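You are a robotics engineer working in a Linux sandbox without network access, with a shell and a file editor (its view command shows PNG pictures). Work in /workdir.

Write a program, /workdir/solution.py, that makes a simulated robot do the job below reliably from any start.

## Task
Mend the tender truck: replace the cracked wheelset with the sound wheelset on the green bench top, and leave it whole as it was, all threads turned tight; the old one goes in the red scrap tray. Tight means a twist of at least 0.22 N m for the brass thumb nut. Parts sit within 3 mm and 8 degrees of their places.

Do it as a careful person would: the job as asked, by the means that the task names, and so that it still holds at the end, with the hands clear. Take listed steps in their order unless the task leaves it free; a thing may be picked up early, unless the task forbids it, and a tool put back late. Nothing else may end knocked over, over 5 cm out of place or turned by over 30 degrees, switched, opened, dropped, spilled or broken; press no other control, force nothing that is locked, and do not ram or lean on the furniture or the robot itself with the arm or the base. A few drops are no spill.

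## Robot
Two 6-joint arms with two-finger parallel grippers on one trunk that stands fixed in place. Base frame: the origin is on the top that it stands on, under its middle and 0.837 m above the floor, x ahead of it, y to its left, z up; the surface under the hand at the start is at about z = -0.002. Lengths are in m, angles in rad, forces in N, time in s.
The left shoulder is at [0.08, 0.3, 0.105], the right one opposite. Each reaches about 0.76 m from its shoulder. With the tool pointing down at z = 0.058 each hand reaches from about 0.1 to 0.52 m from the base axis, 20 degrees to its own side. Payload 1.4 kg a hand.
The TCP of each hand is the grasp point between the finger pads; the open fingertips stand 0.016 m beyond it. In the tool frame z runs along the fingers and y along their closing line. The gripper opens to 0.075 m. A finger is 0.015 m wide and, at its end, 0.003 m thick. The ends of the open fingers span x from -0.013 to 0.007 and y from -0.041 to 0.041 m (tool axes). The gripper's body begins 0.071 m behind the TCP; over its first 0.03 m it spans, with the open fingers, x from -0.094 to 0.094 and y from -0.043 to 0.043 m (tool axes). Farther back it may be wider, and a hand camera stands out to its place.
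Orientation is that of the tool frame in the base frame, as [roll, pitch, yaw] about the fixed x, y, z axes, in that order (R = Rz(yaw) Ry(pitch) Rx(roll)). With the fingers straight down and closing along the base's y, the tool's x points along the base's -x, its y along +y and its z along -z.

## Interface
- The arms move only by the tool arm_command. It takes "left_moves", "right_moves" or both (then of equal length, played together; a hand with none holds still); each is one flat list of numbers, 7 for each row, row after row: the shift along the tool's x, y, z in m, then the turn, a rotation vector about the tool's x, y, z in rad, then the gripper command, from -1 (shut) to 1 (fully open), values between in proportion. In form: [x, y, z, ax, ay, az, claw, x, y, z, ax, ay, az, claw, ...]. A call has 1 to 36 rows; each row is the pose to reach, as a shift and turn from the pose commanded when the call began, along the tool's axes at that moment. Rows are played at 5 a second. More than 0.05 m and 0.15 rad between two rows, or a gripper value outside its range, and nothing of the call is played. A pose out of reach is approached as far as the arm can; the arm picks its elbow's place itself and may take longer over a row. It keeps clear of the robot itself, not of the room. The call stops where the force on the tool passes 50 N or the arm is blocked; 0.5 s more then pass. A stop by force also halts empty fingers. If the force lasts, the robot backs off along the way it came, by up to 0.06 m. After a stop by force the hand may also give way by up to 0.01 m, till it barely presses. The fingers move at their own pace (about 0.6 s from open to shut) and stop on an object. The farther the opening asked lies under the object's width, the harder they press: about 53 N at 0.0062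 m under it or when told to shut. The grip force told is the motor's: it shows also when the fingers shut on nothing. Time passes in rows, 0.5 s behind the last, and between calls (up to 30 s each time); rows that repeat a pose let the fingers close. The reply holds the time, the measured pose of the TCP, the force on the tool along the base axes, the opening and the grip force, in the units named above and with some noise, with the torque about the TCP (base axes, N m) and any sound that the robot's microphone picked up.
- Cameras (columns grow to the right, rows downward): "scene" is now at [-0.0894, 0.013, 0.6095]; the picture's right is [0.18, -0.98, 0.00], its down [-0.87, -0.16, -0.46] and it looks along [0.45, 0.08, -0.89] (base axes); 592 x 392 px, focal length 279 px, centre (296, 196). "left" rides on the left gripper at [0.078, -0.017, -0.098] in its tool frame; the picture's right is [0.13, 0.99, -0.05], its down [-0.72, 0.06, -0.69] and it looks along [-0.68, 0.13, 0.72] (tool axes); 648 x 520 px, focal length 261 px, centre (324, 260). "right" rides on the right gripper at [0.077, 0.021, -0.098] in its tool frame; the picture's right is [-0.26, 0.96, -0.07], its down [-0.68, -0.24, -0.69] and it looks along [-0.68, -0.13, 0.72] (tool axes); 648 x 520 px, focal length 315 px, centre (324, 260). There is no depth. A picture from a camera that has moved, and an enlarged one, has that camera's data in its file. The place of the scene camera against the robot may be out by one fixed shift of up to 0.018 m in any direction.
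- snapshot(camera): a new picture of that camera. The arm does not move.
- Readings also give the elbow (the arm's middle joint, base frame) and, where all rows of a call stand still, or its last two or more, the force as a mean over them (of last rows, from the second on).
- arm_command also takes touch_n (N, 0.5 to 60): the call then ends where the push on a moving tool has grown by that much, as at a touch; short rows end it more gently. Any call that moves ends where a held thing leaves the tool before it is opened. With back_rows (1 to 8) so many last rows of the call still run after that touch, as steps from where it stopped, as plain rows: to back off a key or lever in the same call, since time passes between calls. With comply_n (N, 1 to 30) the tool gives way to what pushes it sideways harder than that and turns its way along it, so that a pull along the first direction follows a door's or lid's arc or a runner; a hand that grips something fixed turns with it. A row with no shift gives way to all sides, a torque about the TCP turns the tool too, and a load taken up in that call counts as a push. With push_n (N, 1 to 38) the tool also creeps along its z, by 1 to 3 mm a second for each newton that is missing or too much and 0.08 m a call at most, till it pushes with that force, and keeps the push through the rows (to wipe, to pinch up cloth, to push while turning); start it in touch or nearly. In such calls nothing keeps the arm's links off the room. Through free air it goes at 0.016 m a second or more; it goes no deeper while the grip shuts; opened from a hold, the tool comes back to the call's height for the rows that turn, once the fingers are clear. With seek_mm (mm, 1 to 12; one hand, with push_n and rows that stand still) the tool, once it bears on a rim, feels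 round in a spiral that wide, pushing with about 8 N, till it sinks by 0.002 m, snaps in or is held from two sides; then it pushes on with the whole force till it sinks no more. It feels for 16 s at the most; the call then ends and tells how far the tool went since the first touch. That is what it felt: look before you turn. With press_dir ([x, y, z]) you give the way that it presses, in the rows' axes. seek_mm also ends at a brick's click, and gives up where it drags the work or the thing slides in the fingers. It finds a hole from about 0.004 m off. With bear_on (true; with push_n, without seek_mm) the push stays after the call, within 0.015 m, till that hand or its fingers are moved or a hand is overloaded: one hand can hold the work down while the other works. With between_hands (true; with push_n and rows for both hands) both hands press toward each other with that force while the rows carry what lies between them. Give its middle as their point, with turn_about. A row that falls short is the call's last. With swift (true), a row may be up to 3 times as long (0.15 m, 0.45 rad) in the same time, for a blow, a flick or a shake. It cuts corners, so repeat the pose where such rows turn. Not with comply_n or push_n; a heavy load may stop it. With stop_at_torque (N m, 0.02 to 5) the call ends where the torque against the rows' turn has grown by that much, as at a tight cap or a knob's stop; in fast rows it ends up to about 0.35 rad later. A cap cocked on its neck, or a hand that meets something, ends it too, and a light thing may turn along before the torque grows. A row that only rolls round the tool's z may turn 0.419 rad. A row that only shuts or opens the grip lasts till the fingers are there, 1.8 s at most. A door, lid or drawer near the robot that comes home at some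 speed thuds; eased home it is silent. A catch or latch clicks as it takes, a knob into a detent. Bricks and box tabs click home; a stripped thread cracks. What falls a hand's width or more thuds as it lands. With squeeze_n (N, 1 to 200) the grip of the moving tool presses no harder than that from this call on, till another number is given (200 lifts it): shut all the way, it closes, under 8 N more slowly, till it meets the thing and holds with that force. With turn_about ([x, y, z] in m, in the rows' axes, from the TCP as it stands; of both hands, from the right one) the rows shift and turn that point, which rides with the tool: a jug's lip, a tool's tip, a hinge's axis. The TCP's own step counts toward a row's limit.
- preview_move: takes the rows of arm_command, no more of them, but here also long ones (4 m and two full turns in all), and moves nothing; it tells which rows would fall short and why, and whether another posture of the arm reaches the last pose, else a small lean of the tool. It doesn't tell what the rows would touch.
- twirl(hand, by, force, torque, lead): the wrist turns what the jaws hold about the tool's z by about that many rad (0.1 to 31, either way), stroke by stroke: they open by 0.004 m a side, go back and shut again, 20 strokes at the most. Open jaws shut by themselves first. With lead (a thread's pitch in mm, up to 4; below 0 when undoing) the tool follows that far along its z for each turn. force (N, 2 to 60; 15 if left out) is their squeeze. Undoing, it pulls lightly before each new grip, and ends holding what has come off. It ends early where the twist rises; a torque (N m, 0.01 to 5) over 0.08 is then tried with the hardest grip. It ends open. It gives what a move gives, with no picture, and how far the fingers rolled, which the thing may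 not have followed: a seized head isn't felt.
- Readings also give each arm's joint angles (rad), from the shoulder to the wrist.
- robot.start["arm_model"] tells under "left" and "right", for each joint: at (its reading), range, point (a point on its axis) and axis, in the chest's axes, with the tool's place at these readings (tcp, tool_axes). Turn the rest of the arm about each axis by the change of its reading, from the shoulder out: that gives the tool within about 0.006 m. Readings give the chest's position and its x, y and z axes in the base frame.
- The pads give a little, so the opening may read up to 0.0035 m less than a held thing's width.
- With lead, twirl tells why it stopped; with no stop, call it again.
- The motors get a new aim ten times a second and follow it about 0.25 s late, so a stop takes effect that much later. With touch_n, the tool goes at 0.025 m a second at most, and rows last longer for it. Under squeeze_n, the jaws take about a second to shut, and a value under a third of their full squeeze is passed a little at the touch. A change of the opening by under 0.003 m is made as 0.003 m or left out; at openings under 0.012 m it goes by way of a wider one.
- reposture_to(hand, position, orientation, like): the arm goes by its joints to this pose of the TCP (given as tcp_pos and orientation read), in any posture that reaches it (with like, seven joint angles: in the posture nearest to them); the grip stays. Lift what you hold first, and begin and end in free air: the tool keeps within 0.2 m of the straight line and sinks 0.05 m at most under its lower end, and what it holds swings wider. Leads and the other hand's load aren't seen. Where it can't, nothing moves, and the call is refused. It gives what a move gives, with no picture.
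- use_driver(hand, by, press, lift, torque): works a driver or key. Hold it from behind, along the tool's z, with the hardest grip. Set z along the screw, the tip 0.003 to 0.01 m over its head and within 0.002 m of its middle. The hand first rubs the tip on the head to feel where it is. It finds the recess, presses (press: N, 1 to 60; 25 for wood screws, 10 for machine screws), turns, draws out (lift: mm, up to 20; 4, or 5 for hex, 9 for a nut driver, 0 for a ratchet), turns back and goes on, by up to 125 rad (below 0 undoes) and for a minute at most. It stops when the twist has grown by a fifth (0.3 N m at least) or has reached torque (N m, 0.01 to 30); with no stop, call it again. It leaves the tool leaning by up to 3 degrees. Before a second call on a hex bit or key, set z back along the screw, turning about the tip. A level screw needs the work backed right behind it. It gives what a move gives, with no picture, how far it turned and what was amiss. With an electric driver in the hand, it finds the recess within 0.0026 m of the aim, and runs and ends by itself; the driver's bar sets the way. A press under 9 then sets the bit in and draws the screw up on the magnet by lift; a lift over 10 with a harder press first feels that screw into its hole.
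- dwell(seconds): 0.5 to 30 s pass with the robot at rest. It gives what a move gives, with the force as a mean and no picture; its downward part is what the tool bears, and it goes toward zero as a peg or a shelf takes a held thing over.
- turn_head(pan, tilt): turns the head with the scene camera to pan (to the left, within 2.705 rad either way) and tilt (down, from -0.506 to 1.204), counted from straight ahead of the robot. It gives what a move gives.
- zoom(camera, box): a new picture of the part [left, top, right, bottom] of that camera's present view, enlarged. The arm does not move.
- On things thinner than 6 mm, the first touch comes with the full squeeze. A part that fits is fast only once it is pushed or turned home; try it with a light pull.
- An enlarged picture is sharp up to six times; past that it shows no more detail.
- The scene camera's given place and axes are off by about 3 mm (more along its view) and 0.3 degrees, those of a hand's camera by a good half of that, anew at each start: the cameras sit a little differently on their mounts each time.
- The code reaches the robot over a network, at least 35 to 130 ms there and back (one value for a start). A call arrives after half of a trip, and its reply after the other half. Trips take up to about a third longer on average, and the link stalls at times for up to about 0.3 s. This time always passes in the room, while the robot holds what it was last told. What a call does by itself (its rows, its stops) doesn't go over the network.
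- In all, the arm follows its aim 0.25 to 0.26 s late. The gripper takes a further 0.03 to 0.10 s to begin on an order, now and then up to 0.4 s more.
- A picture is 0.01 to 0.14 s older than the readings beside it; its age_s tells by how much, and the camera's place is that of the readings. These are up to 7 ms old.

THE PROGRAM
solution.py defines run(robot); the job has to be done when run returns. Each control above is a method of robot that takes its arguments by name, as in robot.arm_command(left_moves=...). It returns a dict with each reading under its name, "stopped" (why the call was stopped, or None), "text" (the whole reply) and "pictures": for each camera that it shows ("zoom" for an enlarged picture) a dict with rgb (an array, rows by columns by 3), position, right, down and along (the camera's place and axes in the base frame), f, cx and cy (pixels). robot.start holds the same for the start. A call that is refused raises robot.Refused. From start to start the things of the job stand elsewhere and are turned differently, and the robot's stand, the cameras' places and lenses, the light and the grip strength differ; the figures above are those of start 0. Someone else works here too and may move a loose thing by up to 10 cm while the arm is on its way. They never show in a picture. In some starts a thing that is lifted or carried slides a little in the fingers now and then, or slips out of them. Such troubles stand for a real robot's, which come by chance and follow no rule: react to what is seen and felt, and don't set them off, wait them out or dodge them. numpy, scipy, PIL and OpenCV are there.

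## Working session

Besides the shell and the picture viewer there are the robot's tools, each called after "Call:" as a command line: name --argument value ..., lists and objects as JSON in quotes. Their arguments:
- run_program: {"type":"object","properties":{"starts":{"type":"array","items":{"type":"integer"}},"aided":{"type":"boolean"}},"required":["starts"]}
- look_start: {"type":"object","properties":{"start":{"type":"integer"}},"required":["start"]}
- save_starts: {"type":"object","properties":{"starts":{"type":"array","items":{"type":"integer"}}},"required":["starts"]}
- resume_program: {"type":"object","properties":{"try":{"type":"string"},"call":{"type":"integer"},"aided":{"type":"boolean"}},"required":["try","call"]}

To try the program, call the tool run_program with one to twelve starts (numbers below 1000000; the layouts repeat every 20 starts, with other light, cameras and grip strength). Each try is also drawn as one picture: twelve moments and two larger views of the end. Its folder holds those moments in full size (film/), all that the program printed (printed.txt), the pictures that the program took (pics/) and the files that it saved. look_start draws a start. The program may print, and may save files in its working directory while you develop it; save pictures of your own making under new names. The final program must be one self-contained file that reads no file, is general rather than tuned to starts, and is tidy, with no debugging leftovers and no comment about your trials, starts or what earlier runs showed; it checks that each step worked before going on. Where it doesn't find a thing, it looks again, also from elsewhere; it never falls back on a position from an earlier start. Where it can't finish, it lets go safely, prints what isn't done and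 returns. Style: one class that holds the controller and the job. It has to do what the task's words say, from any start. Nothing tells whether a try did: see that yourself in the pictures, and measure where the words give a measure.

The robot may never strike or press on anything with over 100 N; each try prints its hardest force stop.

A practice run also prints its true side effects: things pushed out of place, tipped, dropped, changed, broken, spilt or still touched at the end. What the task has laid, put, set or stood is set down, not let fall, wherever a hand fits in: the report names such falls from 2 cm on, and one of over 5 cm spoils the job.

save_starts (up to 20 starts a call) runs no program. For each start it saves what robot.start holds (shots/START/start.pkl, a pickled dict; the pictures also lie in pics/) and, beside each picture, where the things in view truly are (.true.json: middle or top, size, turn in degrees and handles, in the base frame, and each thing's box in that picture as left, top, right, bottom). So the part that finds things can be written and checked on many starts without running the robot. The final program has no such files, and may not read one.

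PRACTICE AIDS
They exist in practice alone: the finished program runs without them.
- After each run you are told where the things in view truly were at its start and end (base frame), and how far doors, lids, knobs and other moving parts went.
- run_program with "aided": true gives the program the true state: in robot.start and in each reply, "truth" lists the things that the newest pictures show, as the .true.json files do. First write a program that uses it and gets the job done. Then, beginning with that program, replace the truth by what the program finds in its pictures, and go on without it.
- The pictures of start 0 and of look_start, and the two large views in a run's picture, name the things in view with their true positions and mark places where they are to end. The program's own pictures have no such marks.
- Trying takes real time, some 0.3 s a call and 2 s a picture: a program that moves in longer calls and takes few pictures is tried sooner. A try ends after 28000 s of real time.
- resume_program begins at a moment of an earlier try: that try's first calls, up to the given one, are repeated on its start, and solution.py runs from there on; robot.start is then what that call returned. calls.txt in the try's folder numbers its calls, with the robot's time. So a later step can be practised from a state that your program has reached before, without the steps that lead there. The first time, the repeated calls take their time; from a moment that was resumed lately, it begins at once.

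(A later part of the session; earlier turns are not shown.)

Call:
run_program --starts '[65,66,67,68,69,70,71,72,73,74,75,76]' --aided true

```text
start 65: the program ran to its end; ended at 698 s after 807 calls; force stops 0; side effects: none; picture: runs/031_start65/film.png
truly, at the start (base frame, m): sound wheelset middle [0.257, 0.072, 0.052], turned -88.0 degrees; sound wheelset middle [0.175, -0.185, 0.03], turned -71.0 degrees; maple keeper plate middle [0.259, 0.016, 0.062], turned -88.0 degrees; brass thumb nut middle [0.259, 0.016, 0.075], turned -88.0 degrees; cracked wheelset middle [0.26, -0.04, 0.052], turned -88.0 degrees; red scrap tray top [0.268, 0.244, 0.003], turned -89.0 degrees; red scrap tray middle [0.268, 0.244, 0.011], turned -89.0 degrees; round smokebox front middle [0.283, -0.378, 0.022], turned -32.0 degrees; tender truck leaflet middle [0.506, 0.077, 0.128], turned -83.0 degrees; walnut tender truck middle [0.259, 0.016, 0.043], turned -88.0 degrees; notched wheelset holder middle [0.175, -0.186, 0.017], turned -71.0 degrees; brass bell middle [0.158, -0.466, 0.026], turned -103.0 degrees; locomotive boiler leaflet middle [0.566, -0.598, 0.128], turned -86.0 degrees; tall oak dome middle [0.146, -0.52, 0.03], turned -103.0 degrees; banded locomotive boiler middle [0.311, -0.636, 0.054], turned -77.0 degrees; long dowel-hole holder middle [0.14, -0.544, 0.008], turned -103.0 degrees
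truly, at the end (base frame, m): sound wheelset middle [0.256, 0.073, 0.052], turned -89.0 degrees; sound wheelset middle [0.259, -0.039, 0.052], turned -89.0 degrees; maple keeper plate middle [0.258, 0.017, 0.062], turned -89.0 degrees; brass thumb nut middle [0.259, 0.017, 0.075], turned -26.0 degrees; cracked wheelset middle [0.263, 0.248, 0.029], turned -89.0 degrees; red scrap tray top [0.268, 0.244, 0.003], turned -89.0 degrees; round smokebox front middle [0.283, -0.378, 0.022], turned -32.0 degrees; red scrap tray middle [0.268, 0.244, 0.011], turned -89.0 degrees; notched wheelset holder middle [0.175, -0.186, 0.017], turned -71.0 degrees; brass bell middle [0.158, -0.466, 0.026], turned -103.0 degrees; long dowel-hole holder middle [0.14, -0.544, 0.008], turned -103.0 degrees; walnut tender truck middle [0.259, 0.017, 0.043], turned -89.0 degrees; tender truck leaflet middle [0.506, 0.077, 0.128], turned -83.0 degrees; banded locomotive boiler middle [0.311, -0.636, 0.054], turned -77.0 degrees; locomotive boiler leaflet middle [0.566, -0.598, 0.128], turned -86.0 degrees
The truck is mended, and the cracked wheelset lies in the scrap tray.

start 66: the program ran to its end; ended at 742 s after 849 calls; force stops 0; side effects: none; picture: runs/031_start66/film.png
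truly, at the start (base frame, m): sound wheelset middle [0.336, 0.025, 0.045], turned -85.0 degrees; sound wheelset middle [0.23, -0.105, 0.024], turned 71.0 degrees; maple keeper plate middle [0.341, -0.028, 0.055], turned -85.0 degrees; brass thumb nut middle [0.341, -0.028, 0.067], turned -85.0 degrees; cracked wheelset middle [0.346, -0.081, 0.045], turned -85.0 degrees; red scrap tray top [0.314, 0.196, -0.001], turned -86.0 degrees; round smokebox front middle [0.392, -0.37, 0.019], turned -38.0 degrees; red scrap tray middle [0.314, 0.196, 0.009], turned -86.0 degrees; brass bell middle [0.294, -0.48, 0.023], turned -99.0 degrees; tall oak dome middle [0.286, -0.529, 0.027], turned -99.0 degrees; notched wheelset holder middle [0.229, -0.105, 0.012], turned -109.0 degrees; walnut tender truck middle [0.341, -0.028, 0.036], turned -85.0 degrees; tender truck leaflet middle [0.588, -0.063, 0.122], turned -88.0 degrees; long dowel-hole holder middle [0.283, -0.551, 0.004], turned -99.0 degrees; red headlamp middle [0.278, -0.579, 0.022], turned -9.0 degrees; banded locomotive boiler middle [0.447, -0.621, 0.054], turned -81.0 degrees
truly, at the end (base frame, m): sound wheelset middle [0.335, 0.025, 0.045], turned -85.0 degrees; sound wheelset middle [0.345, -0.081, 0.045], turned 94.0 degrees; maple keeper plate middle [0.341, -0.028, 0.055], turned -85.0 degrees; brass thumb nut middle [0.341, -0.028, 0.067], turned 30.0 degrees; cracked wheelset middle [0.315, 0.193, 0.024], turned -86.0 degrees; red scrap tray top [0.315, 0.196, -0.001], turned -86.0 degrees; round smokebox front middle [0.392, -0.37, 0.019], turned -38.0 degrees; red scrap tray middle [0.315, 0.196, 0.009], turned -86.0 degrees; brass bell middle [0.294, -0.48, 0.023], turned -99.0 degrees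; tall oak dome middle [0.286, -0.529, 0.027], turned -99.0 degrees; notched wheelset holder middle [0.229, -0.105, 0.012], turned -109.0 degrees; long dowel-hole holder middle [0.283, -0.551, 0.004], turned -99.0 degrees; red headlamp middle [0.278, -0.579, 0.022], turned -9.0 degrees; walnut tender truck middle [0.341, -0.028, 0.036], turned -85.0 degrees; banded locomotive boiler middle [0.447, -0.621, 0.054], turned -81.0 degrees; tender truck leaflet middle [0.588, -0.063, 0.122], turned -88.0 degrees
The truck is mended, and the cracked wheelset lies in the scrap tray.

start 67: the program ran to its end; ended at 758 s after 889 calls; force stops 0; side effects: none; picture: runs/031_start67/film.png
truly, at the start (base frame, m): sound wheelset middle [0.251, 0.06, 0.043], turned -88.0 degrees; sound wheelset middle [0.174, -0.194, 0.022], turned 105.0 degrees; maple keeper plate middle [0.253, 0.007, 0.052], turned -88.0 degrees; brass thumb nut middle [0.253, 0.007, 0.064], turned -88.0 degrees; cracked wheelset middle [0.255, -0.045, 0.043], turned -88.0 degrees; red scrap tray top [0.23, 0.224, -0.002], turned -91.0 degrees; round smokebox front middle [0.373, -0.326, 0.017], turned -102.0 degrees; red scrap tray middle [0.23, 0.224, 0.007], turned -91.0 degrees; tender truck leaflet middle [0.472, -0.045, 0.116], turned -83.0 degrees; notched wheelset holder middle [0.174, -0.194, 0.01], turned -75.0 degrees; locomotive boiler leaflet middle [0.506, -0.594, 0.116], turned -77.0 degrees; red headlamp middle [0.17, -0.505, 0.019], turned 56.0 degrees; tall oak dome middle [0.13, -0.474, 0.025], turned -38.0 degrees; long dowel-hole holder middle [0.147, -0.488, 0.002], turned -38.0 degrees; walnut tender truck middle [0.253, 0.007, 0.034], turned -88.0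 degrees; banded locomotive boiler middle [0.305, -0.621, 0.049], turned -93.0 degrees
truly, at the end (base frame, m): sound wheelset middle [0.251, 0.06, 0.043], turned -88.0 degrees; sound wheelset middle [0.255, -0.044, 0.043], turned 92.0 degrees; maple keeper plate middle [0.253, 0.008, 0.052], turned -88.0 degrees; brass thumb nut middle [0.253, 0.008, 0.064], turned 59.0 degrees; cracked wheelset middle [0.232, 0.22, 0.022], turned -91.0 degrees; red scrap tray top [0.23, 0.224, -0.002], turned -91.0 degrees; round smokebox front middle [0.373, -0.326, 0.017], turned -102.0 degrees; red scrap tray middle [0.23, 0.224, 0.007], turned -91.0 degrees; notched wheelset holder middle [0.174, -0.194, 0.01], turned -75.0 degrees; red headlamp middle [0.17, -0.505, 0.019], turned 56.0 degrees; brass bell middle [0.09, -0.444, 0.02], turned -38.0 degrees; long dowel-hole holder middle [0.147, -0.488, 0.002], turned -38.0 degrees; banded locomotive boiler middle [0.305, -0.621, 0.049], turned -93.0 degrees; walnut tender truck middle [0.253, 0.008, 0.034], turned -88.0 degrees; tender truck leaflet middle [0.472, -0.045, 0.116], turned -83.0 degrees; locomotive boiler leaflet middle [0.506, -0.594, 0.116], turned -77.0 degrees
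The truck is mended, and the cracked wheelset lies in the scrap tray.

start 68: the program ran to its end; ended at 756 s after 862 calls; force stops 0; side effects: none; picture: runs/031_start68/film.png
truly, at the start (base frame, m): sound wheelset middle [0.29, 0.134, 0.049], turned -84.0 degrees; sound wheelset middle [0.163, -0.105, 0.027], turned 85.0 degrees; maple keeper plate middle [0.295, 0.081, 0.058], turned -84.0 degrees; brass thumb nut middle [0.295, 0.081, 0.07], turned -84.0 degrees; cracked wheelset middle [0.301, 0.028, 0.049], turned -84.0 degrees; red scrap tray top [0.279, 0.277, 0.002], turned -87.0 degrees; round smokebox front middle [0.439, -0.269, 0.019], turned -134.0 degrees; brass bell middle [0.326, -0.338, 0.022], turned -110.0 degrees; tender truck leaflet middle [0.489, 0.224, 0.11], turned -79.0 degrees; tall oak dome middle [0.309, -0.385, 0.026], turned -110.0 degrees; long dowel-hole holder middle [0.301, -0.405, 0.006], turned -110.0 degrees; red scrap tray middle [0.279, 0.277, 0.01], turned -87.0 degrees; red headlamp middle [0.291, -0.432, 0.021], turned -20.0 degrees; banded locomotive boiler middle [0.406, -0.509, 0.048], turned -97.0 degrees; walnut tender truck middle [0.295, 0.081, 0.04], turned -84.0 degrees; locomotive boiler leaflet middle [0.626, -0.481, 0.11], turned -84.0 degrees
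truly, at the end (base frame, m): sound wheelset middle [0.29, 0.134, 0.049], turned -84.0 degrees; sound wheelset middle [0.303, 0.028, 0.049], turned 96.0 degrees; maple keeper plate middle [0.296, 0.081, 0.058], turned -84.0 degrees; brass thumb nut middle [0.296, 0.081, 0.07], turned 123.0 degrees; cracked wheelset middle [0.279, 0.286, 0.027], turned -56.0 degrees; red scrap tray top [0.279, 0.277, 0.002], turned -87.0 degrees; brass bell middle [0.326, -0.338, 0.022], turned -110.0 degrees; tall oak dome middle [0.309, -0.385, 0.026], turned -110.0 degrees; red scrap tray middle [0.279, 0.277, 0.01], turned -87.0 degrees; red headlamp middle [0.291, -0.432, 0.021], turned -20.0 degrees; long dowel-hole holder middle [0.301, -0.405, 0.006], turned -110.0 degrees; round smokebox front middle [0.439, -0.269, 0.019], turned -134.0 degrees; tender truck leaflet middle [0.489, 0.224, 0.11], turned -79.0 degrees; banded locomotive boiler middle [0.406, -0.509, 0.048], turned -97.0 degrees; notched wheelset holder middle [0.163, -0.105, 0.015], turned -95.0 degrees; walnut tender truck middle [0.296, 0.081, 0.04], turned -84.0 degrees
The truck is mended, and the cracked wheelset lies in the scrap tray.

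start 69: the program ran to its end; ended at 874 s after 906 calls; force stops 0; side effects: none; picture: runs/031_start69/film.png
truly, at the start (base frame, m): sound wheelset middle [0.302, 0.056, 0.05], turned -88.0 degrees; sound wheelset middle [0.228, -0.247, 0.027], turned -119.0 degrees; maple keeper plate middle [0.304, 0.0, 0.06], turned -88.0 degrees; brass thumb nut middle [0.304, 0.0, 0.072], turned -88.0 degrees; cracked wheelset middle [0.306, -0.055, 0.05], turned -88.0 degrees; red scrap tray top [0.291, 0.232, 0.002], turned -88.0 degrees; round smokebox front middle [0.351, -0.336, 0.023], turned -131.0 degrees; red scrap tray middle [0.291, 0.232, 0.012], turned -88.0 degrees; notched wheelset holder middle [0.228, -0.248, 0.015], turned -119.0 degrees; banded locomotive boiler middle [0.346, -0.598, 0.062], turned -98.0 degrees; tall oak dome middle [0.198, -0.533, 0.033], turned -108.0 degrees; walnut tender truck middle [0.304, 0.0, 0.04], turned -88.0 degrees; tender truck leaflet middle [0.537, 0.005, 0.139], turned -79.0 degrees; locomotive boiler leaflet middle [0.588, -0.589, 0.139], turned -89.0 degrees; long dowel-hole holder middle [0.19, -0.556, 0.007], turned -108.0 degrees; red headlamp middle [0.181, -0.585, 0.027], turned -18.0 degrees
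truly, at the end (base frame, m): sound wheelset middle [0.303, 0.056, 0.05], turned -88.0 degrees; sound wheelset middle [0.305, -0.055, 0.05], turned -88.0 degrees; maple keeper plate middle [0.303, 0.001, 0.06], turned -88.0 degrees; brass thumb nut middle [0.304, 0.001, 0.072], turned -59.0 degrees; cracked wheelset middle [0.293, 0.23, 0.028], turned -87.0 degrees; notched wheelset holder middle [0.228, -0.248, 0.015], turned -119.0 degrees; round smokebox front middle [0.351, -0.336, 0.023], turned -131.0 degrees; red scrap tray middle [0.291, 0.232, 0.012], turned -88.0 degrees; brass bell middle [0.215, -0.481, 0.028], turned -108.0 degrees; tall oak dome middle [0.198, -0.533, 0.033], turned -108.0 degrees; long dowel-hole holder middle [0.19, -0.556, 0.007], turned -108.0 degrees; banded locomotive boiler middle [0.346, -0.598, 0.062], turned -98.0 degrees; walnut tender truck middle [0.304, 0.001, 0.04], turned -88.0 degrees; tender truck leaflet middle [0.537, 0.005, 0.139], turned -79.0 degrees; locomotive boiler leaflet middle [0.588, -0.589, 0.139], turned -89.0 degrees
The truck is mended, and the cracked wheelset lies in the scrap tray.

start 70: the program ran to its end; ended at 830 s after 920 calls; force stops 0; side effects: none; picture: runs/031_start70/film.png
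truly, at the start (base frame, m): sound wheelset middle [0.345, 0.072, 0.055], turned -86.0 degrees; sound wheelset middle [0.352, -0.251, 0.031], turned -112.0 degrees; maple keeper plate middle [0.35, 0.014, 0.065], turned -86.0 degrees; brass thumb nut middle [0.35, 0.014, 0.078], turned -86.0 degrees; cracked wheelset middle [0.354, -0.044, 0.055], turned -86.0 degrees; red scrap tray top [0.315, 0.256, 0.004], turned -86.0 degrees; notched wheelset holder middle [0.351, -0.252, 0.018], turned -112.0 degrees; red scrap tray middle [0.315, 0.256, 0.013], turned -86.0 degrees; round smokebox front middle [0.398, -0.414, 0.024], turned -32.0 degrees; brass bell middle [0.268, -0.529, 0.028], turned -100.0 degrees; walnut tender truck middle [0.35, 0.014, 0.045], turned -86.0 degrees; tender truck leaflet middle [0.611, -0.057, 0.138], turned -88.0 degrees; tall oak dome middle [0.258, -0.585, 0.033], turned -100.0 degrees; long dowel-hole holder middle [0.254, -0.609, 0.009], turned -100.0 degrees; red headlamp middle [0.248, -0.641, 0.027], turned -10.0 degrees; banded locomotive boiler middle [0.452, -0.689, 0.059], turned -92.0 degrees
truly, at the end (base frame, m): sound wheelset middle [0.346, 0.072, 0.055], turned -86.0 degrees; sound wheelset middle [0.355, -0.044, 0.055], turned -86.0 degrees; maple keeper plate middle [0.35, 0.014, 0.065], turned -86.0 degrees; brass thumb nut middle [0.35, 0.014, 0.078], turned -127.0 degrees; cracked wheelset middle [0.307, 0.271, 0.031], turned -56.0 degrees; red scrap tray middle [0.315, 0.256, 0.013], turned -86.0 degrees; notched wheelset holder middle [0.352, -0.252, 0.018], turned -112.0 degrees; round smokebox front middle [0.398, -0.414, 0.024], turned -32.0 degrees; brass bell middle [0.268, -0.529, 0.028], turned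 -100.0 degrees; tall oak dome middle [0.258, -0.585, 0.033], turned -100.0 degrees; long dowel-hole holder middle [0.254, -0.609, 0.009], turned -100.0 degrees; walnut tender truck middle [0.35, 0.014, 0.045], turned -86.0 degrees; tender truck leaflet middle [0.611, -0.057, 0.138], turned -88.0 degrees; banded locomotive boiler middle [0.452, -0.689, 0.059], turned -92.0 degrees
The truck is mended, and the cracked wheelset lies in the scrap tray.

start 71: the program ran to its end; ended at 716 s after 820 calls; force stops 0; side effects: none; picture: runs/031_start71/film.png
truly, at the start (base frame, m): sound wheelset middle [0.27, 0.025, 0.045], turned -84.0 degrees; sound wheelset middle [0.298, -0.22, 0.023], turned -122.0 degrees; maple keeper plate middle [0.275, -0.028, 0.054], turned -84.0 degrees; brass thumb nut middle [0.275, -0.028, 0.066], turned -84.0 degrees; cracked wheelset middle [0.28, -0.081, 0.045], turned -84.0 degrees; red scrap tray top [0.256, 0.199, -0.002], turned -93.0 degrees; round smokebox front middle [0.365, -0.351, 0.018], turned -43.0 degrees; notched wheelset holder middle [0.297, -0.22, 0.011], turned -122.0 degrees; red scrap tray middle [0.256, 0.199, 0.006], turned -93.0 degrees; brass bell middle [0.206, -0.495, 0.022], turned -100.0 degrees; tender truck leaflet middle [0.511, -0.02, 0.123], turned -91.0 degrees; walnut tender truck middle [0.275, -0.028, 0.035], turned -84.0 degrees; tall oak dome middle [0.197, -0.548, 0.026], turned -100.0 degrees; banded locomotive boiler middle [0.362, -0.647, 0.052], turned -84.0 degrees; long dowel-hole holder middle [0.193, -0.572, 0.003], turned -100.0 degrees; locomotive boiler leaflet middle [0.575, -0.614, 0.123], turned -70.0 degrees
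truly, at the end (base frame, m): sound wheelset middle [0.271, 0.025, 0.045], turned -84.0 degrees; sound wheelset middle [0.281, -0.082, 0.045], turned -85.0 degrees; maple keeper plate middle [0.275, -0.029, 0.054], turned -84.0 degrees; brass thumb nut middle [0.275, -0.028, 0.066], turned 0.0 degrees; cracked wheelset middle [0.255, 0.189, 0.023], turned -93.0 degrees; red scrap tray top [0.256, 0.199, -0.002], turned -93.0 degrees; round smokebox front middle [0.365, -0.351, 0.018], turned -43.0 degrees; notched wheelset holder middle [0.297, -0.22, 0.011], turned -122.0 degrees; red scrap tray middle [0.256, 0.199, 0.006], turned -93.0 degrees; brass bell middle [0.206, -0.495, 0.022], turned -100.0 degrees; tall oak dome middle [0.197, -0.548, 0.026], turned -100.0 degrees; long dowel-hole holder middle [0.193, -0.572, 0.003], turned -100.0 degrees; walnut tender truck middle [0.275, -0.028, 0.035], turned -84.0 degrees; banded locomotive boiler middle [0.362, -0.647, 0.052], turned -84.0 degrees; tender truck leaflet middle [0.511, -0.02, 0.123], turned -91.0 degrees; locomotive boiler leaflet middle [0.575, -0.614, 0.123], turned -70.0 degrees
The truck is mended, and the cracked wheelset lies in the scrap tray.

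start 72: the program ran to its end; ended at 758 s after 903 calls; force stops 0; side effects: none; picture: runs/031_start72/film.png
truly, at the start (base frame, m): sound wheelset middle [0.313, 0.075, 0.047], turned -88.0 degrees; sound wheelset middle [0.361, -0.212, 0.023], turned 100.0 degrees; maple keeper plate middle [0.315, 0.018, 0.057], turned -88.0 degrees; brass thumb nut middle [0.315, 0.018, 0.07], turned -88.0 degrees; cracked wheelset middle [0.318, -0.04, 0.047], turned -88.0 degrees; red scrap tray top [0.303, 0.245, -0.004], turned -88.0 degrees; notched wheelset holder middle [0.361, -0.213, 0.01], turned -80.0 degrees; round smokebox front middle [0.442, -0.395, 0.016], turned -140.0 degrees; red scrap tray middle [0.303, 0.245, 0.005], turned -88.0 degrees; tender truck leaflet middle [0.543, 0.053, 0.13], turned -85.0 degrees; tall oak dome middle [0.227, -0.512, 0.023], turned -105.0 degrees; walnut tender truck middle [0.315, 0.018, 0.037], turned -88.0 degrees; long dowel-hole holder middle [0.221, -0.536, 0.001], turned -105.0 degrees; banded locomotive boiler middle [0.393, -0.622, 0.048], turned -76.0 degrees; locomotive boiler leaflet middle [0.653, -0.653, 0.13], turned -88.0 degrees
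truly, at the end (base frame, m): sound wheelset middle [0.313, 0.075, 0.047], turned -88.0 degrees; sound wheelset middle [0.317, -0.04, 0.047], turned 92.0 degrees; maple keeper plate middle [0.315, 0.018, 0.057], turned -88.0 degrees; brass thumb nut middle [0.315, 0.018, 0.07], turned -158.0 degrees; cracked wheelset middle [0.307, 0.244, 0.023], turned -57.0 degrees; red scrap tray middle [0.303, 0.245, 0.005], turned -88.0 degrees; brass bell middle [0.242, -0.457, 0.019], turned -105.0 degrees; notched wheelset holder middle [0.361, -0.213, 0.01], turned -80.0 degrees; tall oak dome middle [0.227, -0.512, 0.023], turned -105.0 degrees; round smokebox front middle [0.442, -0.395, 0.016], turned -140.0 degrees; long dowel-hole holder middle [0.221, -0.536, 0.001], turned -105.0 degrees; red headlamp middle [0.213, -0.567, 0.018], turned -15.0 degrees; walnut tender truck middle [0.315, 0.018, 0.037], turned -88.0 degrees; banded locomotive boiler middle [0.393, -0.622, 0.048], turned -76.0 degrees; tender truck leaflet middle [0.543, 0.053, 0.13], turned -85.0 degrees
The truck is mended, and the cracked wheelset lies in the scrap tray.

start 73: the program ran to its end; ended at 713 s after 715 calls; force stops 0; side effects: none; picture: runs/031_start73/film.png
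truly, at the start (base frame, m): sound wheelset middle [0.207, -0.032, 0.051], turned -93.0 degrees; sound wheelset middle [0.253, -0.319, 0.028], turned -63.0 degrees; maple keeper plate middle [0.204, -0.09, 0.062], turned -93.0 degrees; brass thumb nut middle [0.204, -0.09, 0.075], turned -93.0 degrees; cracked wheelset middle [0.2, -0.148, 0.051], turned -93.0 degrees; red scrap tray top [0.223, 0.16, 0.001], turned -81.0 degrees; notched wheelset holder middle [0.254, -0.319, 0.015], turned -63.0 degrees; round smokebox front middle [0.285, -0.446, 0.023], turned -85.0 degrees; tender truck leaflet middle [0.464, -0.151, 0.154], turned -96.0 degrees; red scrap tray middle [0.223, 0.16, 0.011], turned -81.0 degrees; walnut tender truck middle [0.204, -0.09, 0.041], turned -93.0 degrees; brass bell middle [0.038, -0.618, 0.028], turned -99.0 degrees
truly, at the end (base frame, m): sound wheelset middle [0.207, -0.032, 0.051], turned -94.0 degrees; sound wheelset middle [0.2, -0.148, 0.051], turned 86.0 degrees; maple keeper plate middle [0.204, -0.09, 0.062], turned -93.0 degrees; brass thumb nut middle [0.204, -0.09, 0.075], turned -47.0 degrees; cracked wheelset middle [0.212, 0.176, 0.028], turned -50.0 degrees; red scrap tray top [0.223, 0.16, 0.001], turned -81.0 degrees; notched wheelset holder middle [0.253, -0.318, 0.015], turned -63.0 degrees; round smokebox front middle [0.285, -0.446, 0.023], turned -85.0 degrees; red scrap tray middle [0.223, 0.16, 0.011], turned -81.0 degrees; tender truck leaflet middle [0.464, -0.151, 0.154], turned -96.0 degrees; walnut tender truck middle [0.204, -0.09, 0.041], turned -93.0 degrees; brass bell middle [0.038, -0.618, 0.028], turned -99.0 degrees
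The truck is mended, and the cracked wheelset lies in the scrap tray.

start 74: the program ran to its end; ended at 778 s after 813 calls; force stops 0; side effects: none; picture: runs/031_start74/film.png
truly, at the start (base frame, m): sound wheelset middle [0.353, 0.058, 0.051], turned -95.0 degrees; sound wheelset middle [0.24, -0.174, 0.028], turned -60.0 degrees; maple keeper plate middle [0.348, 0.001, 0.061], turned -95.0 degrees; brass thumb nut middle [0.348, 0.001, 0.074], turned -95.0 degrees; cracked wheelset middle [0.342, -0.056, 0.051], turned -95.0 degrees; red scrap tray top [0.381, 0.236, 0.002], turned -103.0 degrees; red scrap tray middle [0.381, 0.236, 0.012], turned -103.0 degrees; round smokebox front middle [0.395, -0.454, 0.024], turned -78.0 degrees; notched wheelset holder middle [0.24, -0.175, 0.015], turned -60.0 degrees; brass bell middle [0.287, -0.469, 0.028], turned -124.0 degrees; tender truck leaflet middle [0.597, 0.11, 0.136], turned -104.0 degrees; tall oak dome middle [0.255, -0.518, 0.033], turned -124.0 degrees; long dowel-hole holder middle [0.241, -0.539, 0.007], turned -124.0 degrees; walnut tender truck middle [0.348, 0.001, 0.041], turned -95.0 degrees; red headlamp middle [0.222, -0.566, 0.027], turned -34.0 degrees; banded locomotive boiler middle [0.317, -0.708, 0.062], turned -111.0 degrees
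truly, at the end (base frame, m): sound wheelset middle [0.352, 0.058, 0.051], turned -95.0 degrees; sound wheelset middle [0.343, -0.056, 0.051], turned 84.0 degrees; maple keeper plate middle [0.348, 0.001, 0.061], turned -96.0 degrees; brass thumb nut middle [0.348, 0.001, 0.074], turned -112.0 degrees; cracked wheelset middle [0.388, 0.236, 0.029], turned -72.0 degrees; red scrap tray top [0.381, 0.236, 0.002], turned -103.0 degrees; brass bell middle [0.287, -0.469, 0.028], turned -124.0 degrees; red scrap tray middle [0.381, 0.236, 0.012], turned -103.0 degrees; notched wheelset holder middle [0.24, -0.175, 0.015], turned -60.0 degrees; round smokebox front middle [0.395, -0.454, 0.024], turned -78.0 degrees; tall oak dome middle [0.255, -0.518, 0.033], turned -124.0 degrees; long dowel-hole holder middle [0.241, -0.539, 0.007], turned -124.0 degrees; red headlamp middle [0.222, -0.566, 0.027], turned -34.0 degrees; walnut tender truck middle [0.348, 0.001, 0.041], turned -96.0 degrees; tender truck leaflet middle [0.597, 0.11, 0.136], turned -104.0 degrees; banded locomotive boiler middle [0.317, -0.708, 0.062], turned -111.0 degrees
The truck is mended, and the cracked wheelset lies in the scrap tray.

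start 75: the program ran to its end; ended at 788 s after 848 calls; force stops 0; side effects: none; picture: runs/031_start75/film.png
truly, at the start (base frame, m): sound wheelset middle [0.247, 0.075, 0.043], turned -91.0 degrees; sound wheelset middle [0.291, -0.199, 0.022], turned 93.0 degrees; maple keeper plate middle [0.247, 0.022, 0.052], turned -91.0 degrees; brass thumb nut middle [0.247, 0.022, 0.064], turned -91.0 degrees; cracked wheelset middle [0.246, -0.03, 0.043], turned -91.0 degrees; red scrap tray top [0.237, 0.249, -0.003], turned -87.0 degrees; round smokebox front middle [0.366, -0.337, 0.017], turned -35.0 degrees; notched wheelset holder middle [0.291, -0.199, 0.01], turned -87.0 degrees; red scrap tray middle [0.237, 0.249, 0.006], turned -87.0 degrees; tender truck leaflet middle [0.479, 0.049, 0.119], turned -89.0 degrees; walnut tender truck middle [0.247, 0.022, 0.034], turned -91.0 degrees; banded locomotive boiler middle [0.267, -0.548, 0.051], turned -90.0 degrees; brass bell middle [0.127, -0.428, 0.021], turned -104.0 degrees; locomotive boiler leaflet middle [0.518, -0.595, 0.119], turned -91.0 degrees; tall oak dome middle [0.115, -0.477, 0.025], turned -104.0 degrees; long dowel-hole holder middle [0.11, -0.498, 0.002], turned -104.0 degrees
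truly, at the end (base frame, m): sound wheelset middle [0.246, 0.075, 0.043], turned -91.0 degrees; sound wheelset middle [0.246, -0.03, 0.043], turned 90.0 degrees; maple keeper plate middle [0.247, 0.023, 0.052], turned -90.0 degrees; brass thumb nut middle [0.247, 0.022, 0.064], turned -111.0 degrees; cracked wheelset middle [0.237, 0.244, 0.022], turned -58.0 degrees; red scrap tray top [0.237, 0.249, -0.003], turned -87.0 degrees; red scrap tray middle [0.237, 0.249, 0.006], turned -87.0 degrees; round smokebox front middle [0.366, -0.337, 0.017], turned -35.0 degrees; notched wheelset holder middle [0.291, -0.199, 0.01], turned -87.0 degrees; banded locomotive boiler middle [0.267, -0.548, 0.051], turned -90.0 degrees; long dowel-hole holder middle [0.11, -0.498, 0.002], turned -104.0 degrees; red headlamp middle [0.103, -0.525, 0.02], turned -13.0 degrees; walnut tender truck middle [0.247, 0.022, 0.034], turned -90.0 degrees; tender truck leaflet middle [0.479, 0.049, 0.119], turned -89.0 degrees; locomotive boiler leaflet middle [0.518, -0.595, 0.119], turned -91.0 degrees
The truck is mended, and the cracked wheelset lies in the scrap tray.

start 76: the program ran to its end; ended at 800 s after 868 calls; force stops 0; side effects: none; picture: runs/031_start76/film.png
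truly, at the start (base frame, m): sound wheelset middle [0.279, 0.011, 0.05], turned -86.0 degrees; sound wheelset middle [0.164, -0.164, 0.027], turned -50.0 degrees; maple keeper plate middle [0.284, -0.046, 0.06], turned -86.0 degrees; brass thumb nut middle [0.284, -0.046, 0.072], turned -86.0 degrees; cracked wheelset middle [0.288, -0.103, 0.05], turned -86.0 degrees; red scrap tray top [0.235, 0.198, 0.0], turned -77.0 degrees; round smokebox front middle [0.367, -0.396, 0.02], turned -36.0 degrees; red scrap tray middle [0.235, 0.198, 0.008], turned -77.0 degrees; notched wheelset holder middle [0.164, -0.164, 0.014], turned -50.0 degrees; walnut tender truck middle [0.284, -0.046, 0.04], turned -86.0 degrees; tender truck leaflet middle [0.528, 0.025, 0.139], turned -86.0 degrees; long dowel-hole holder middle [0.193, -0.636, 0.005], turned -113.0 degrees; banded locomotive boiler middle [0.4, -0.728, 0.053], turned -102.0 degrees
truly, at the end (base frame, m): sound wheelset middle [0.28, 0.011, 0.05], turned -86.0 degrees; sound wheelset middle [0.288, -0.102, 0.05], turned -86.0 degrees; maple keeper plate middle [0.284, -0.046, 0.06], turned -86.0 degrees; brass thumb nut middle [0.284, -0.046, 0.072], turned -58.0 degrees; cracked wheelset middle [0.237, 0.196, 0.026], turned -76.0 degrees; red scrap tray top [0.235, 0.198, 0.0], turned -77.0 degrees; round smokebox front middle [0.367, -0.396, 0.02], turned -36.0 degrees; red scrap tray middle [0.235, 0.198, 0.008], turned -77.0 degrees; notched wheelset holder middle [0.164, -0.164, 0.014], turned -50.0 degrees; brass bell middle [0.226, -0.562, 0.023], turned -113.0 degrees; walnut tender truck middle [0.284, -0.046, 0.04], turned -86.0 degrees; tall oak dome middle [0.203, -0.613, 0.028], turned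 -113.0 degrees; long dowel-hole holder middle [0.193, -0.636, 0.005], turned -113.0 degrees; tender truck leaflet middle [0.528, 0.025, 0.139], turned -86.0 degrees; banded locomotive boiler middle [0.4, -0.728, 0.053], turned -102.0 degrees
The truck is mended, and the cracked wheelset lies in the scrap tray.
```

```bash
cd /workdir/dev; mkdir -p bak031; cp p[1-5]_*.py sol.py bak031/; python3 sm.py 031; grep -h TROUBLE ../runs/031_*/out.txt | sort | uniq -c; ls ../runs/031_start65 | grep -v '^f[0-9]\|^state' ; cat ../runs/031_start65/printed.txt
```

```text
start65 |und@19 |nut>be@147 |kee>be@287 |cra>tr@354 |spa>tr@409 |kee>tr@470 |nut>tr@568 |tig@683 real 870 s
start66 |und@19 |nut>be@153 |kee>be@270 |cra>tr@334 |spa>tr@397 |kee>tr@463 |nut>tr@569 |tig@716 real 908 s
start67 |und@20 |nut>be@142 |kee>be@279 |cra>tr@347 |spa>tr@403 |kee>tr@465 TROUBLE@537(keeper lies otherwise than) ->None |kee>tr@540 |nut>tr@590 |tig@731 real 909 s
start68 |und@19 |nut>be@153 |kee>be@284 |cra>tr@348 |spa>tr@405 |kee>tr@466 |nut>tr@566 |tig@711 real 960 s
start69 |und@19 |nut>be@162 |kee>be@290 |cra>tr@354 |spa>tr@412 |kee>tr@469 |nut>tr@565 |tig@688 real 1129 s
start70 |und@20 |nut>be@169 |kee>be@271 |cra>tr@330 |spa>tr@386 |kee>tr@457 |nut>tr@561 |tig@712 real 1012 s
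start71 |und@19 |nut>be@141 |kee>be@277 |cra>tr@344 |spa>tr@404 |kee>tr@462 |nut>tr@575 |tig@693 real 900 s
start72 |und@19 |nut>be@153 |kee>be@281 |cra>tr@348 |spa>tr@409 |kee>tr@491 |nut>tr@598 |tig@736 real 1008 s
start73 |und@19 |nut>be@153 |kee>be@280 |cra>tr@345 |spa>tr@392 |kee>tr@452 |nut>tr@520 |tig@578 real 907 s
start74 |und@19 |nut>be@159 |kee>be@267 LEFT@318 TROUBLE@318(keeper has slipped out) |kee>be@318 LEFT@320 TROUBLE@320(keeper has slipped out) ->None |kee>be@322 |cra>tr@322 |spa>tr@374 |kee>tr@464 |nut>tr@561 |tig@680 real 929 s
start75 |und@19 |nut>be@135 |kee>be@276 |cra>tr@344 |spa>tr@401 |kee>tr@472 |nut>tr@575 |tig@696 real 939 s
start76 |und@19 |nut>be@144 |kee>be@267 LEFT@315 TROUBLE@315(keeper has slipped out) ->truck |kee>be@317 |cra>tr@379 |spa>tr@445 |kee>tr@510 |nut>tr@610 |tig@744 real 954 s
      3 TROUBLE Looking again: the keeper has slipped out of the fingers.
      1 TROUBLE Looking again: the keeper lies otherwise than it seemed.
calls.txt
film
film.png
out.txt
pics
printed.txt
solution.py
tape.pkl
The truck is mended, and the cracked wheelset lies in the scrap tray.
```

View /workdir/runs/031_start69/film.png

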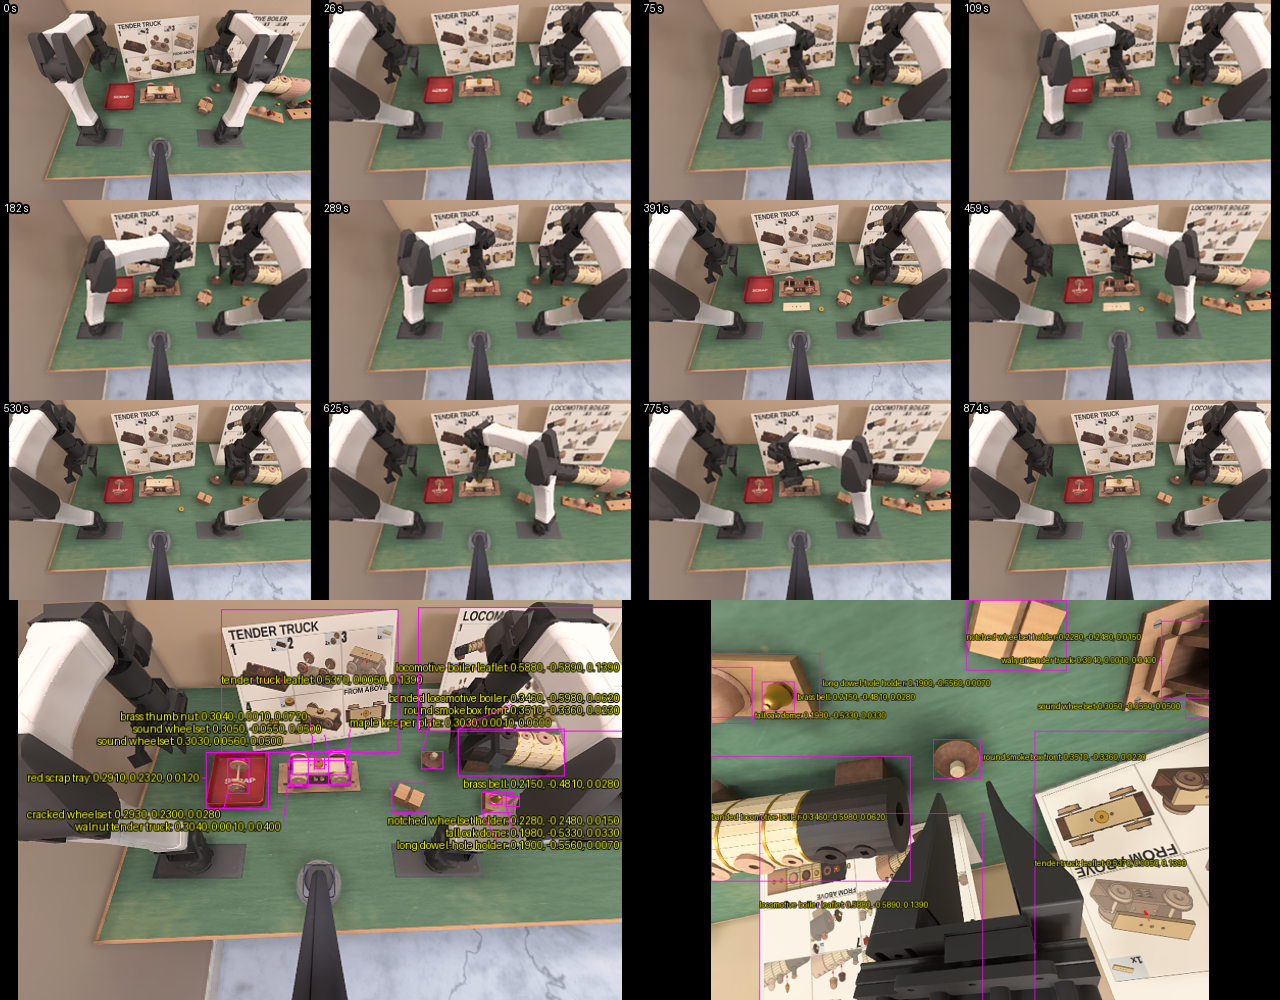

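```bash
cd /workdir/runs; for d in 031_*; do echo $d; grep -n "stop_at_torque" $d/out.txt | tail -3 | sed -E 's/aim\[[^]]*\]//; s/at \[[^]]*\]//; s/q \[[^]]*\]//' | cut -c1-260; done
```

```text
031_start65
563:783 656s arm_c l n25  {'squeeze_n': 200, 'stop_at_torque': 0.18}  F [1.0, -3.5, 1.1] Tz 0.04 gap 25.2 58.3   
570:789 669s arm_c l n25  {'squeeze_n': 200, 'stop_at_torque': 0.18}  F [-0.5, 0.0, 0.1] Tz -0.07 gap 25.5 57.8  stopped in row 24 (left hand): the torque grew by the amount asked; the commanded pose is now the measured one ['stopped in row 24 (left hand): the
577:795 685s arm_c l n36  {'squeeze_n': 200, 'stop_at_torque': 0.4}  F [0.1, 0.6, -0.4] Tz -0.06 gap 24.8 57.9  stopped in row 23 (left hand): the torque grew by the amount asked; the commanded pose is now the measured one ['stopped in row 23 (left hand): the 
031_start66
592:825 707s arm_c r n25  {'squeeze_n': 200, 'stop_at_torque': 0.18}  F [5.2, 2.1, 3.1] Tz 0.09 gap 24.1 53.7   
599:831 717s arm_c r n25  {'squeeze_n': 200, 'stop_at_torque': 0.18}  F [1.0, 1.0, 1.0] Tz -0.05 gap 24.4 53.8  stopped in row 9 (right hand): the torque grew by the amount asked; the commanded pose is now the measured one ['stopped in row 9 (right hand): the 
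606:837 729s arm_c r n36  {'squeeze_n': 200, 'stop_at_torque': 0.4}  F [1.3, 1.0, -0.4] Tz 0.0 gap 24.1 54.0  stopped in row 13 (right hand): the torque grew by the amount asked; the commanded pose is now the measured one ['stopped in row 13 (right hand): the 
031_start67
577:822 686s arm_c l n25  {'squeeze_n': 200, 'stop_at_torque': 0.18}  F [0.9, -1.6, -0.8] Tz 0.07 gap 23.8 50.2   
584:828 695s arm_c l n25  {'squeeze_n': 200, 'stop_at_torque': 0.18}  F [0.5, -1.1, -0.3] Tz -0.11 gap 23.8 50.3  stopped in row 6 (left hand): the torque grew by the amount asked; the commanded pose is now the measured one ['stopped in row 6 (left hand): the 
591:834 706s arm_c l n36  {'squeeze_n': 200, 'stop_at_torque': 0.4}  F [0.6, -1.6, 0.2] Tz -0.1 gap 24.1 50.1  stopped in row 14 (left hand): the torque grew by the amount asked; the commanded pose is now the measured one ['stopped in row 14 (left hand): the t
031_start68
598:835 718s arm_c l n25  {'squeeze_n': 200, 'stop_at_torque': 0.18}  F [1.5, -3.0, -0.7] Tz 0.08 gap 24.3 51.3   
605:841 728s arm_c l n25  {'squeeze_n': 200, 'stop_at_torque': 0.18}  F [-0.5, -0.3, -0.6] Tz -0.12 gap 24.5 51.1  stopped in row 10 (left hand): the torque grew by the amount asked; the commanded pose is now the measured one ['stopped in row 10 (left hand): t
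616:850 744s arm_c l n36  {'squeeze_n': 200, 'stop_at_torque': 0.4}  F [0.5, 0.6, 0.7] Tz -0.01 gap 24.0 50.6  stopped in row 13 (left hand): the torque grew by the amount asked; the commanded pose is now the measured one ['stopped in row 13 (left hand): the t
031_start69
678:797 758s arm_c r n25  {'squeeze_n': 200, 'stop_at_torque': 0.18}  F [2.3, 1.7, 1.6] Tz 0.1 gap 25.8 58.8   
685:803 771s arm_c r n25  {'squeeze_n': 200, 'stop_at_torque': 0.18}  F [-1.3, -0.5, 0.4] Tz -0.07 gap 25.3 59.1  stopped in row 23 (right hand): the torque grew by the amount asked; the commanded pose is now the measured one ['stopped in row 23 (right hand): 
696:812 787s arm_c r n36  {'squeeze_n': 200, 'stop_at_torque': 0.4}  F [1.0, 1.0, -0.3] Tz -0.04 gap 25.3 58.6  stopped in row 12 (right hand): the torque grew by the amount asked; the commanded pose is now the measured one ['stopped in row 12 (right hand): th
031_start70
598:821 727s arm_c r n25  {'squeeze_n': 200, 'stop_at_torque': 0.18}  F [-4.0, -3.7, 0.9] Tz 0.07 gap 26.4 53.2   
605:827 739s arm_c r n25  {'squeeze_n': 200, 'stop_at_torque': 0.18}  F [-4.2, -3.6, -2.8] Tz -0.08 gap 27.0 53.0  stopped in row 22 (right hand): the torque grew by the amount asked; the commanded pose is now the measured one ['stopped in row 22 (right hand):
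612:833 751s arm_c r n36  {'squeeze_n': 200, 'stop_at_torque': 0.4}  F [2.0, 1.1, 0.6] Tz -0.04 gap 27.0 52.8  stopped in row 11 (right hand): the torque grew by the amount asked; the commanded pose is now the measured one ['stopped in row 11 (right hand): the
031_start71
578:787 669s arm_c r n25  {'squeeze_n': 200, 'stop_at_torque': 0.18}  F [2.1, 3.5, -0.4] Tz 0.07 gap 24.7 51.0   
593:799 686s arm_c r n25  {'squeeze_n': 200, 'stop_at_torque': 0.18}  F [-0.6, 0.7, -0.4] Tz -0.09 gap 24.2 50.7  stopped in row 13 (right hand): the torque grew by the amount asked; the commanded pose is now the measured one ['stopped in row 13 (right hand): 
600:805 700s arm_c r n36  {'squeeze_n': 200, 'stop_at_torque': 0.4}  F [0.5, -1.1, -0.7] Tz -0.04 gap 23.9 51.1  stopped in row 17 (right hand): the torque grew by the amount asked; the commanded pose is now the measured one ['stopped in row 17 (right hand): t
031_start72
597:842 687s arm_c l n25  {'squeeze_n': 200, 'stop_at_torque': 0.18}  F [1.6, -2.7, 0.5] Tz 0.01 gap 26.6 51.6   
604:848 699s arm_c l n25  {'squeeze_n': 200, 'stop_at_torque': 0.18}  F [-1.0, 2.0, -0.4] Tz -0.12 gap 26.2 51.0  stopped in row 24 (left hand): the torque grew by the amount asked; the commanded pose is now the measured one ['stopped in row 24 (left hand): th
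611:854 713s arm_c l n36  {'squeeze_n': 200, 'stop_at_torque': 0.4}  F [0.2, 0.0, 0.1] Tz -0.02 gap 25.8 51.5  stopped in row 15 (left hand): the torque grew by the amount asked; the commanded pose is now the measured one ['stopped in row 15 (left hand): the t
031_start73
596:687 670s arm_c r n25  {'squeeze_n': 200, 'stop_at_torque': 0.18}  F [1.3, -1.2, 3.2] Tz 0.12 gap 27.0 57.9   
603:693 683s arm_c r n25  {'squeeze_n': 200, 'stop_at_torque': 0.18}  F [-1.0, -1.3, -3.0] Tz -0.15 gap 26.4 58.4  stopped in row 23 (right hand): the torque grew by the amount asked; the commanded pose is now the measured one ['stopped in row 23 (right hand):
614:702 697s arm_c r n36  {'squeeze_n': 200, 'stop_at_torque': 0.4}  F [-1.4, 0.4, 0.7] Tz 0.02 gap 26.4 58.1  stopped in row 11 (right hand): the torque grew by the amount asked; the commanded pose is now the measured one ['stopped in row 11 (right hand): the
031_start74
601:789 738s arm_c l n25  {'squeeze_n': 200, 'stop_at_torque': 0.18}  F [1.8, -0.7, 2.2] Tz 0.06 gap 25.9 52.0   
608:795 752s arm_c l n25  {'squeeze_n': 200, 'stop_at_torque': 0.18}  F [-2.8, 2.8, -2.0] Tz -0.1 gap 26.5 51.9  stopped in row 25 (left hand): the torque grew by the amount asked; the commanded pose is now the measured one ['stopped in row 25 (left hand): the
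615:801 764s arm_c l n36  {'squeeze_n': 200, 'stop_at_torque': 0.4}  F [-0.3, -0.6, 0.3] Tz -0.02 gap 26.2 52.1  stopped in row 12 (left hand): the torque grew by the amount asked; the commanded pose is now the measured one ['stopped in row 12 (left hand): the
031_start75
598:787 727s arm_c l n25  {'squeeze_n': 200, 'stop_at_torque': 0.18}  F [1.8, -5.7, 5.7] Tz 0.12 gap 23.7 51.9   
605:793 736s arm_c l n25  {'squeeze_n': 200, 'stop_at_torque': 0.18}  F [-0.3, 0.6, -0.1] Tz -0.05 gap 24.2 51.8  stopped in row 5 (left hand): the torque grew by the amount asked; the commanded pose is now the measured one ['stopped in row 5 (left hand): the 
612:799 748s arm_c l n36  {'squeeze_n': 200, 'stop_at_torque': 0.4}  F [0.5, -0.8, -0.5] Tz -0.03 gap 24.2 51.8  stopped in row 13 (left hand): the torque grew by the amount asked; the commanded pose is now the measured one ['stopped in row 13 (left hand): the
031_start76
568:841 757s arm_c r n25  {'squeeze_n': 200, 'stop_at_torque': 0.18}  F [2.1, 1.5, 0.1] Tz 0.07 gap 26.3 58.5   
575:847 770s arm_c r n25  {'squeeze_n': 200, 'stop_at_torque': 0.18}  F [-0.9, -1.6, 0.0] Tz -0.08 gap 25.7 58.8  stopped in row 23 (right hand): the torque grew by the amount asked; the commanded pose is now the measured one ['stopped in row 23 (right hand): 
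582:853 783s arm_c r n36  {'squeeze_n': 200, 'stop_at_torque': 0.4}  F [1.2, -0.2, -0.2] Tz -0.02 gap 25.6 58.7  stopped in row 12 (right hand): the torque grew by the amount asked; the commanded pose is now the measured one ['stopped in row 12 (right hand): t
```

```bash
cd /workdir/dev; cat b.sh; ./b.sh 031_start74 "STEP keeper bench" 170 | head -40
```

```text
#!/bin/bash
# brief log: b.sh RUN [from-pattern] [width]
cat /workdir/runs/$1*/out.txt | awk -v p="${2:-.}" '$0~p{f=1} f' | grep -vE " in (left|right) |SAVED" | sed 's/arm_c //; s/, / /g; s/^ *//; s/scene+//; s/ s=.*//; s/ q \[[^]]*\] */ /; s/squeeze_n/sq/; s/stop_at_torque/T/; s/ Tz [^ ]*//; s/ in truck//' | cut -c1-${3:-150}
STEP keeper bench
270 306s l n20 aim[266.9 319.2 179.6]  at [266.7 319.3 179.5] F [-0.3 -0.6 -1.7] gap 42.1 0.0 
PLAN keeper bench left tips [0.0 0.0 2.1] head 0.0 tilt 0.0 goal [230.0 -15.0 -0.2] -95.4 0.7s 27
299 316s l n26 aim[345.5 2.5 114.7]  at [346.3 3.2 116.1] F [1.0 -0.6 0.1] gap 62.1 0.1 
fit@301 left jig=0.90 truck=0.62 keeper=0.92 cracked=0.72 sound=0.74
keeper [-0.1 -0.2 -0.1] [-0.0 0.0 0.1] | true [0.347 0.002 0.061] -95.0 0 err [-0.6 -0.6 1.9]
302 318s l n2 aim[344.8 3.9 97.2]  at [345.7 3.5 100.5] F [1.5 -2.1 1.0] gap 62.1 0.1 
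fit@304 left jig=0.90 truck=0.64 keeper=0.91 cracked=0.73 sound=0.75
keeper [-0.2 -0.2 -0.1] [-0.0 0.0 0.2] | true [0.347 0.002 0.061] -95.0 0 err [-0.6 -0.6 1.9]
305 322s l n10 aim[345.3 3.2 77.7]  at [345.1 3.2 77.8] F [-0.5 0.1 0.7] gap 62.1 0.0 
fit@307 left jig=0.89 truck=0.60 keeper=0.91 cracked=0.67 sound=0.74
keeper [-0.2 -0.1 -0.1] [-0.0 0.0 0.2] | true [0.347 0.002 0.061] -95.0 0 err [-0.6 -0.6 1.9]
308 324s l n1 aim[345.3 3.2 77.7] {'sq': 200} at [345.1 3.3 77.8] F [-1.1 2.0 -0.3] gap 47.8 51.7 
309 326s l n3 aim[345.3 3.2 86.7]  at [345.5 2.9 86.6] F [-1.5 1.6 -0.6] gap 47.8 51.9 
fit@311 left jig=0.89 truck=0.75 keeper=0.93 cracked=0.75 sound=0.72
keeper [0.3 0.4 8.0] [-0.1 0.0 0.3] | true [0.348 0.001 0.07] -95.0 0 err [-1.0 -0.2 1.7]
PULL keeper 8.0 truck 0.4 [0.3 -0.1 0.0] true [(0.005 0) (0.041 0)]
312 329s l n8 aim[345.3 3.2 108.8]  at [345.0 2.4 108.3] F [-5.5 7.3 -4.4] gap 47.8 52.3 
fit@314 left jig=0.90 truck=0.67 keeper=0.92 cracked=0.75 sound=0.75
keeper [0.3 1.1 28.7] [-0.6 -0.1 0.3] | true [0.348 0.001 0.092] -95.0 0 err [-1.1 -0.2 1.7]
PULL keeper 28.7 truck 0.6 [0.8 -0.0 -0.0] true [(0.005 0) (0.041 0)]
315 334s l n13 aim[228.6 -12.7 33.7]  at [229.2 -12.8 33.7] F [-1.6 3.4 -0.1] gap 47.8 51.8 
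fit@317 left keeper=0.95
318 335s l n1 aim[227.0 -13.7 23.8]  at [227.5 -14.2 26.9] F [-0.2 0.5 0.3] gap 7.8 0.0 stopped in row 1 (left hand): the held thing left the tool; the commanded pose is 
TROUBLE Looking again: the keeper has slipped out of the fingers.
STEP keeper bench
PLAN keeper bench left tips [1.0 -0.1 2.5] head -0.2 tilt 0.1 goal [230.0 -15.0 -0.4] -95.4 0.1s 1
320 337s l n3 aim[227.0 -13.7 33.8]  at [228.8 -12.6 27.2] F [-1.9 3.9 -0.1] gap 0.0 40.0 stopped in row 1 (left hand): the held thing left the tool; the commanded pose i
TROUBLE Looking again: the keeper has slipped out of the fingers.
321 338s l n1 aim[228.8 -12.6 27.2] {'sq': 200} at [228.0 -13.0 27.1] F [0.3 0.1 0.5] gap 15.9 0.1 
322 344s l n30 aim[264.9 320.4 182.6]  at [265.6 320.1 182.4] F [1.2 -0.3 0.0] gap 15.9 0.1 
fit@323 scene keeper=0.39
fit@324 scene keeper=0.95
REGAINED None
keeper [24.6 -107.7 -47.7] [-0.6 -0.0 0.4] | true [0.231 -0.015 0.002] -95.0 0 err [0.9 1.1 9.7]
STEP keeper bench
fit@326 scene cracked=0.79
STEP cracked tray
PLAN cracked tray left tips [0.0 -37.3 12.3] head 0.0 tilt 8.0 goal [383.5 238.0 29.7] -72.8 0.2s 19
347 354s l n28 aim[300.0 -41.4 121.9]  at [301.4 -40.9 125.7] F [-1.7 3.2 -0.8] gap 28.1 0.0 
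```

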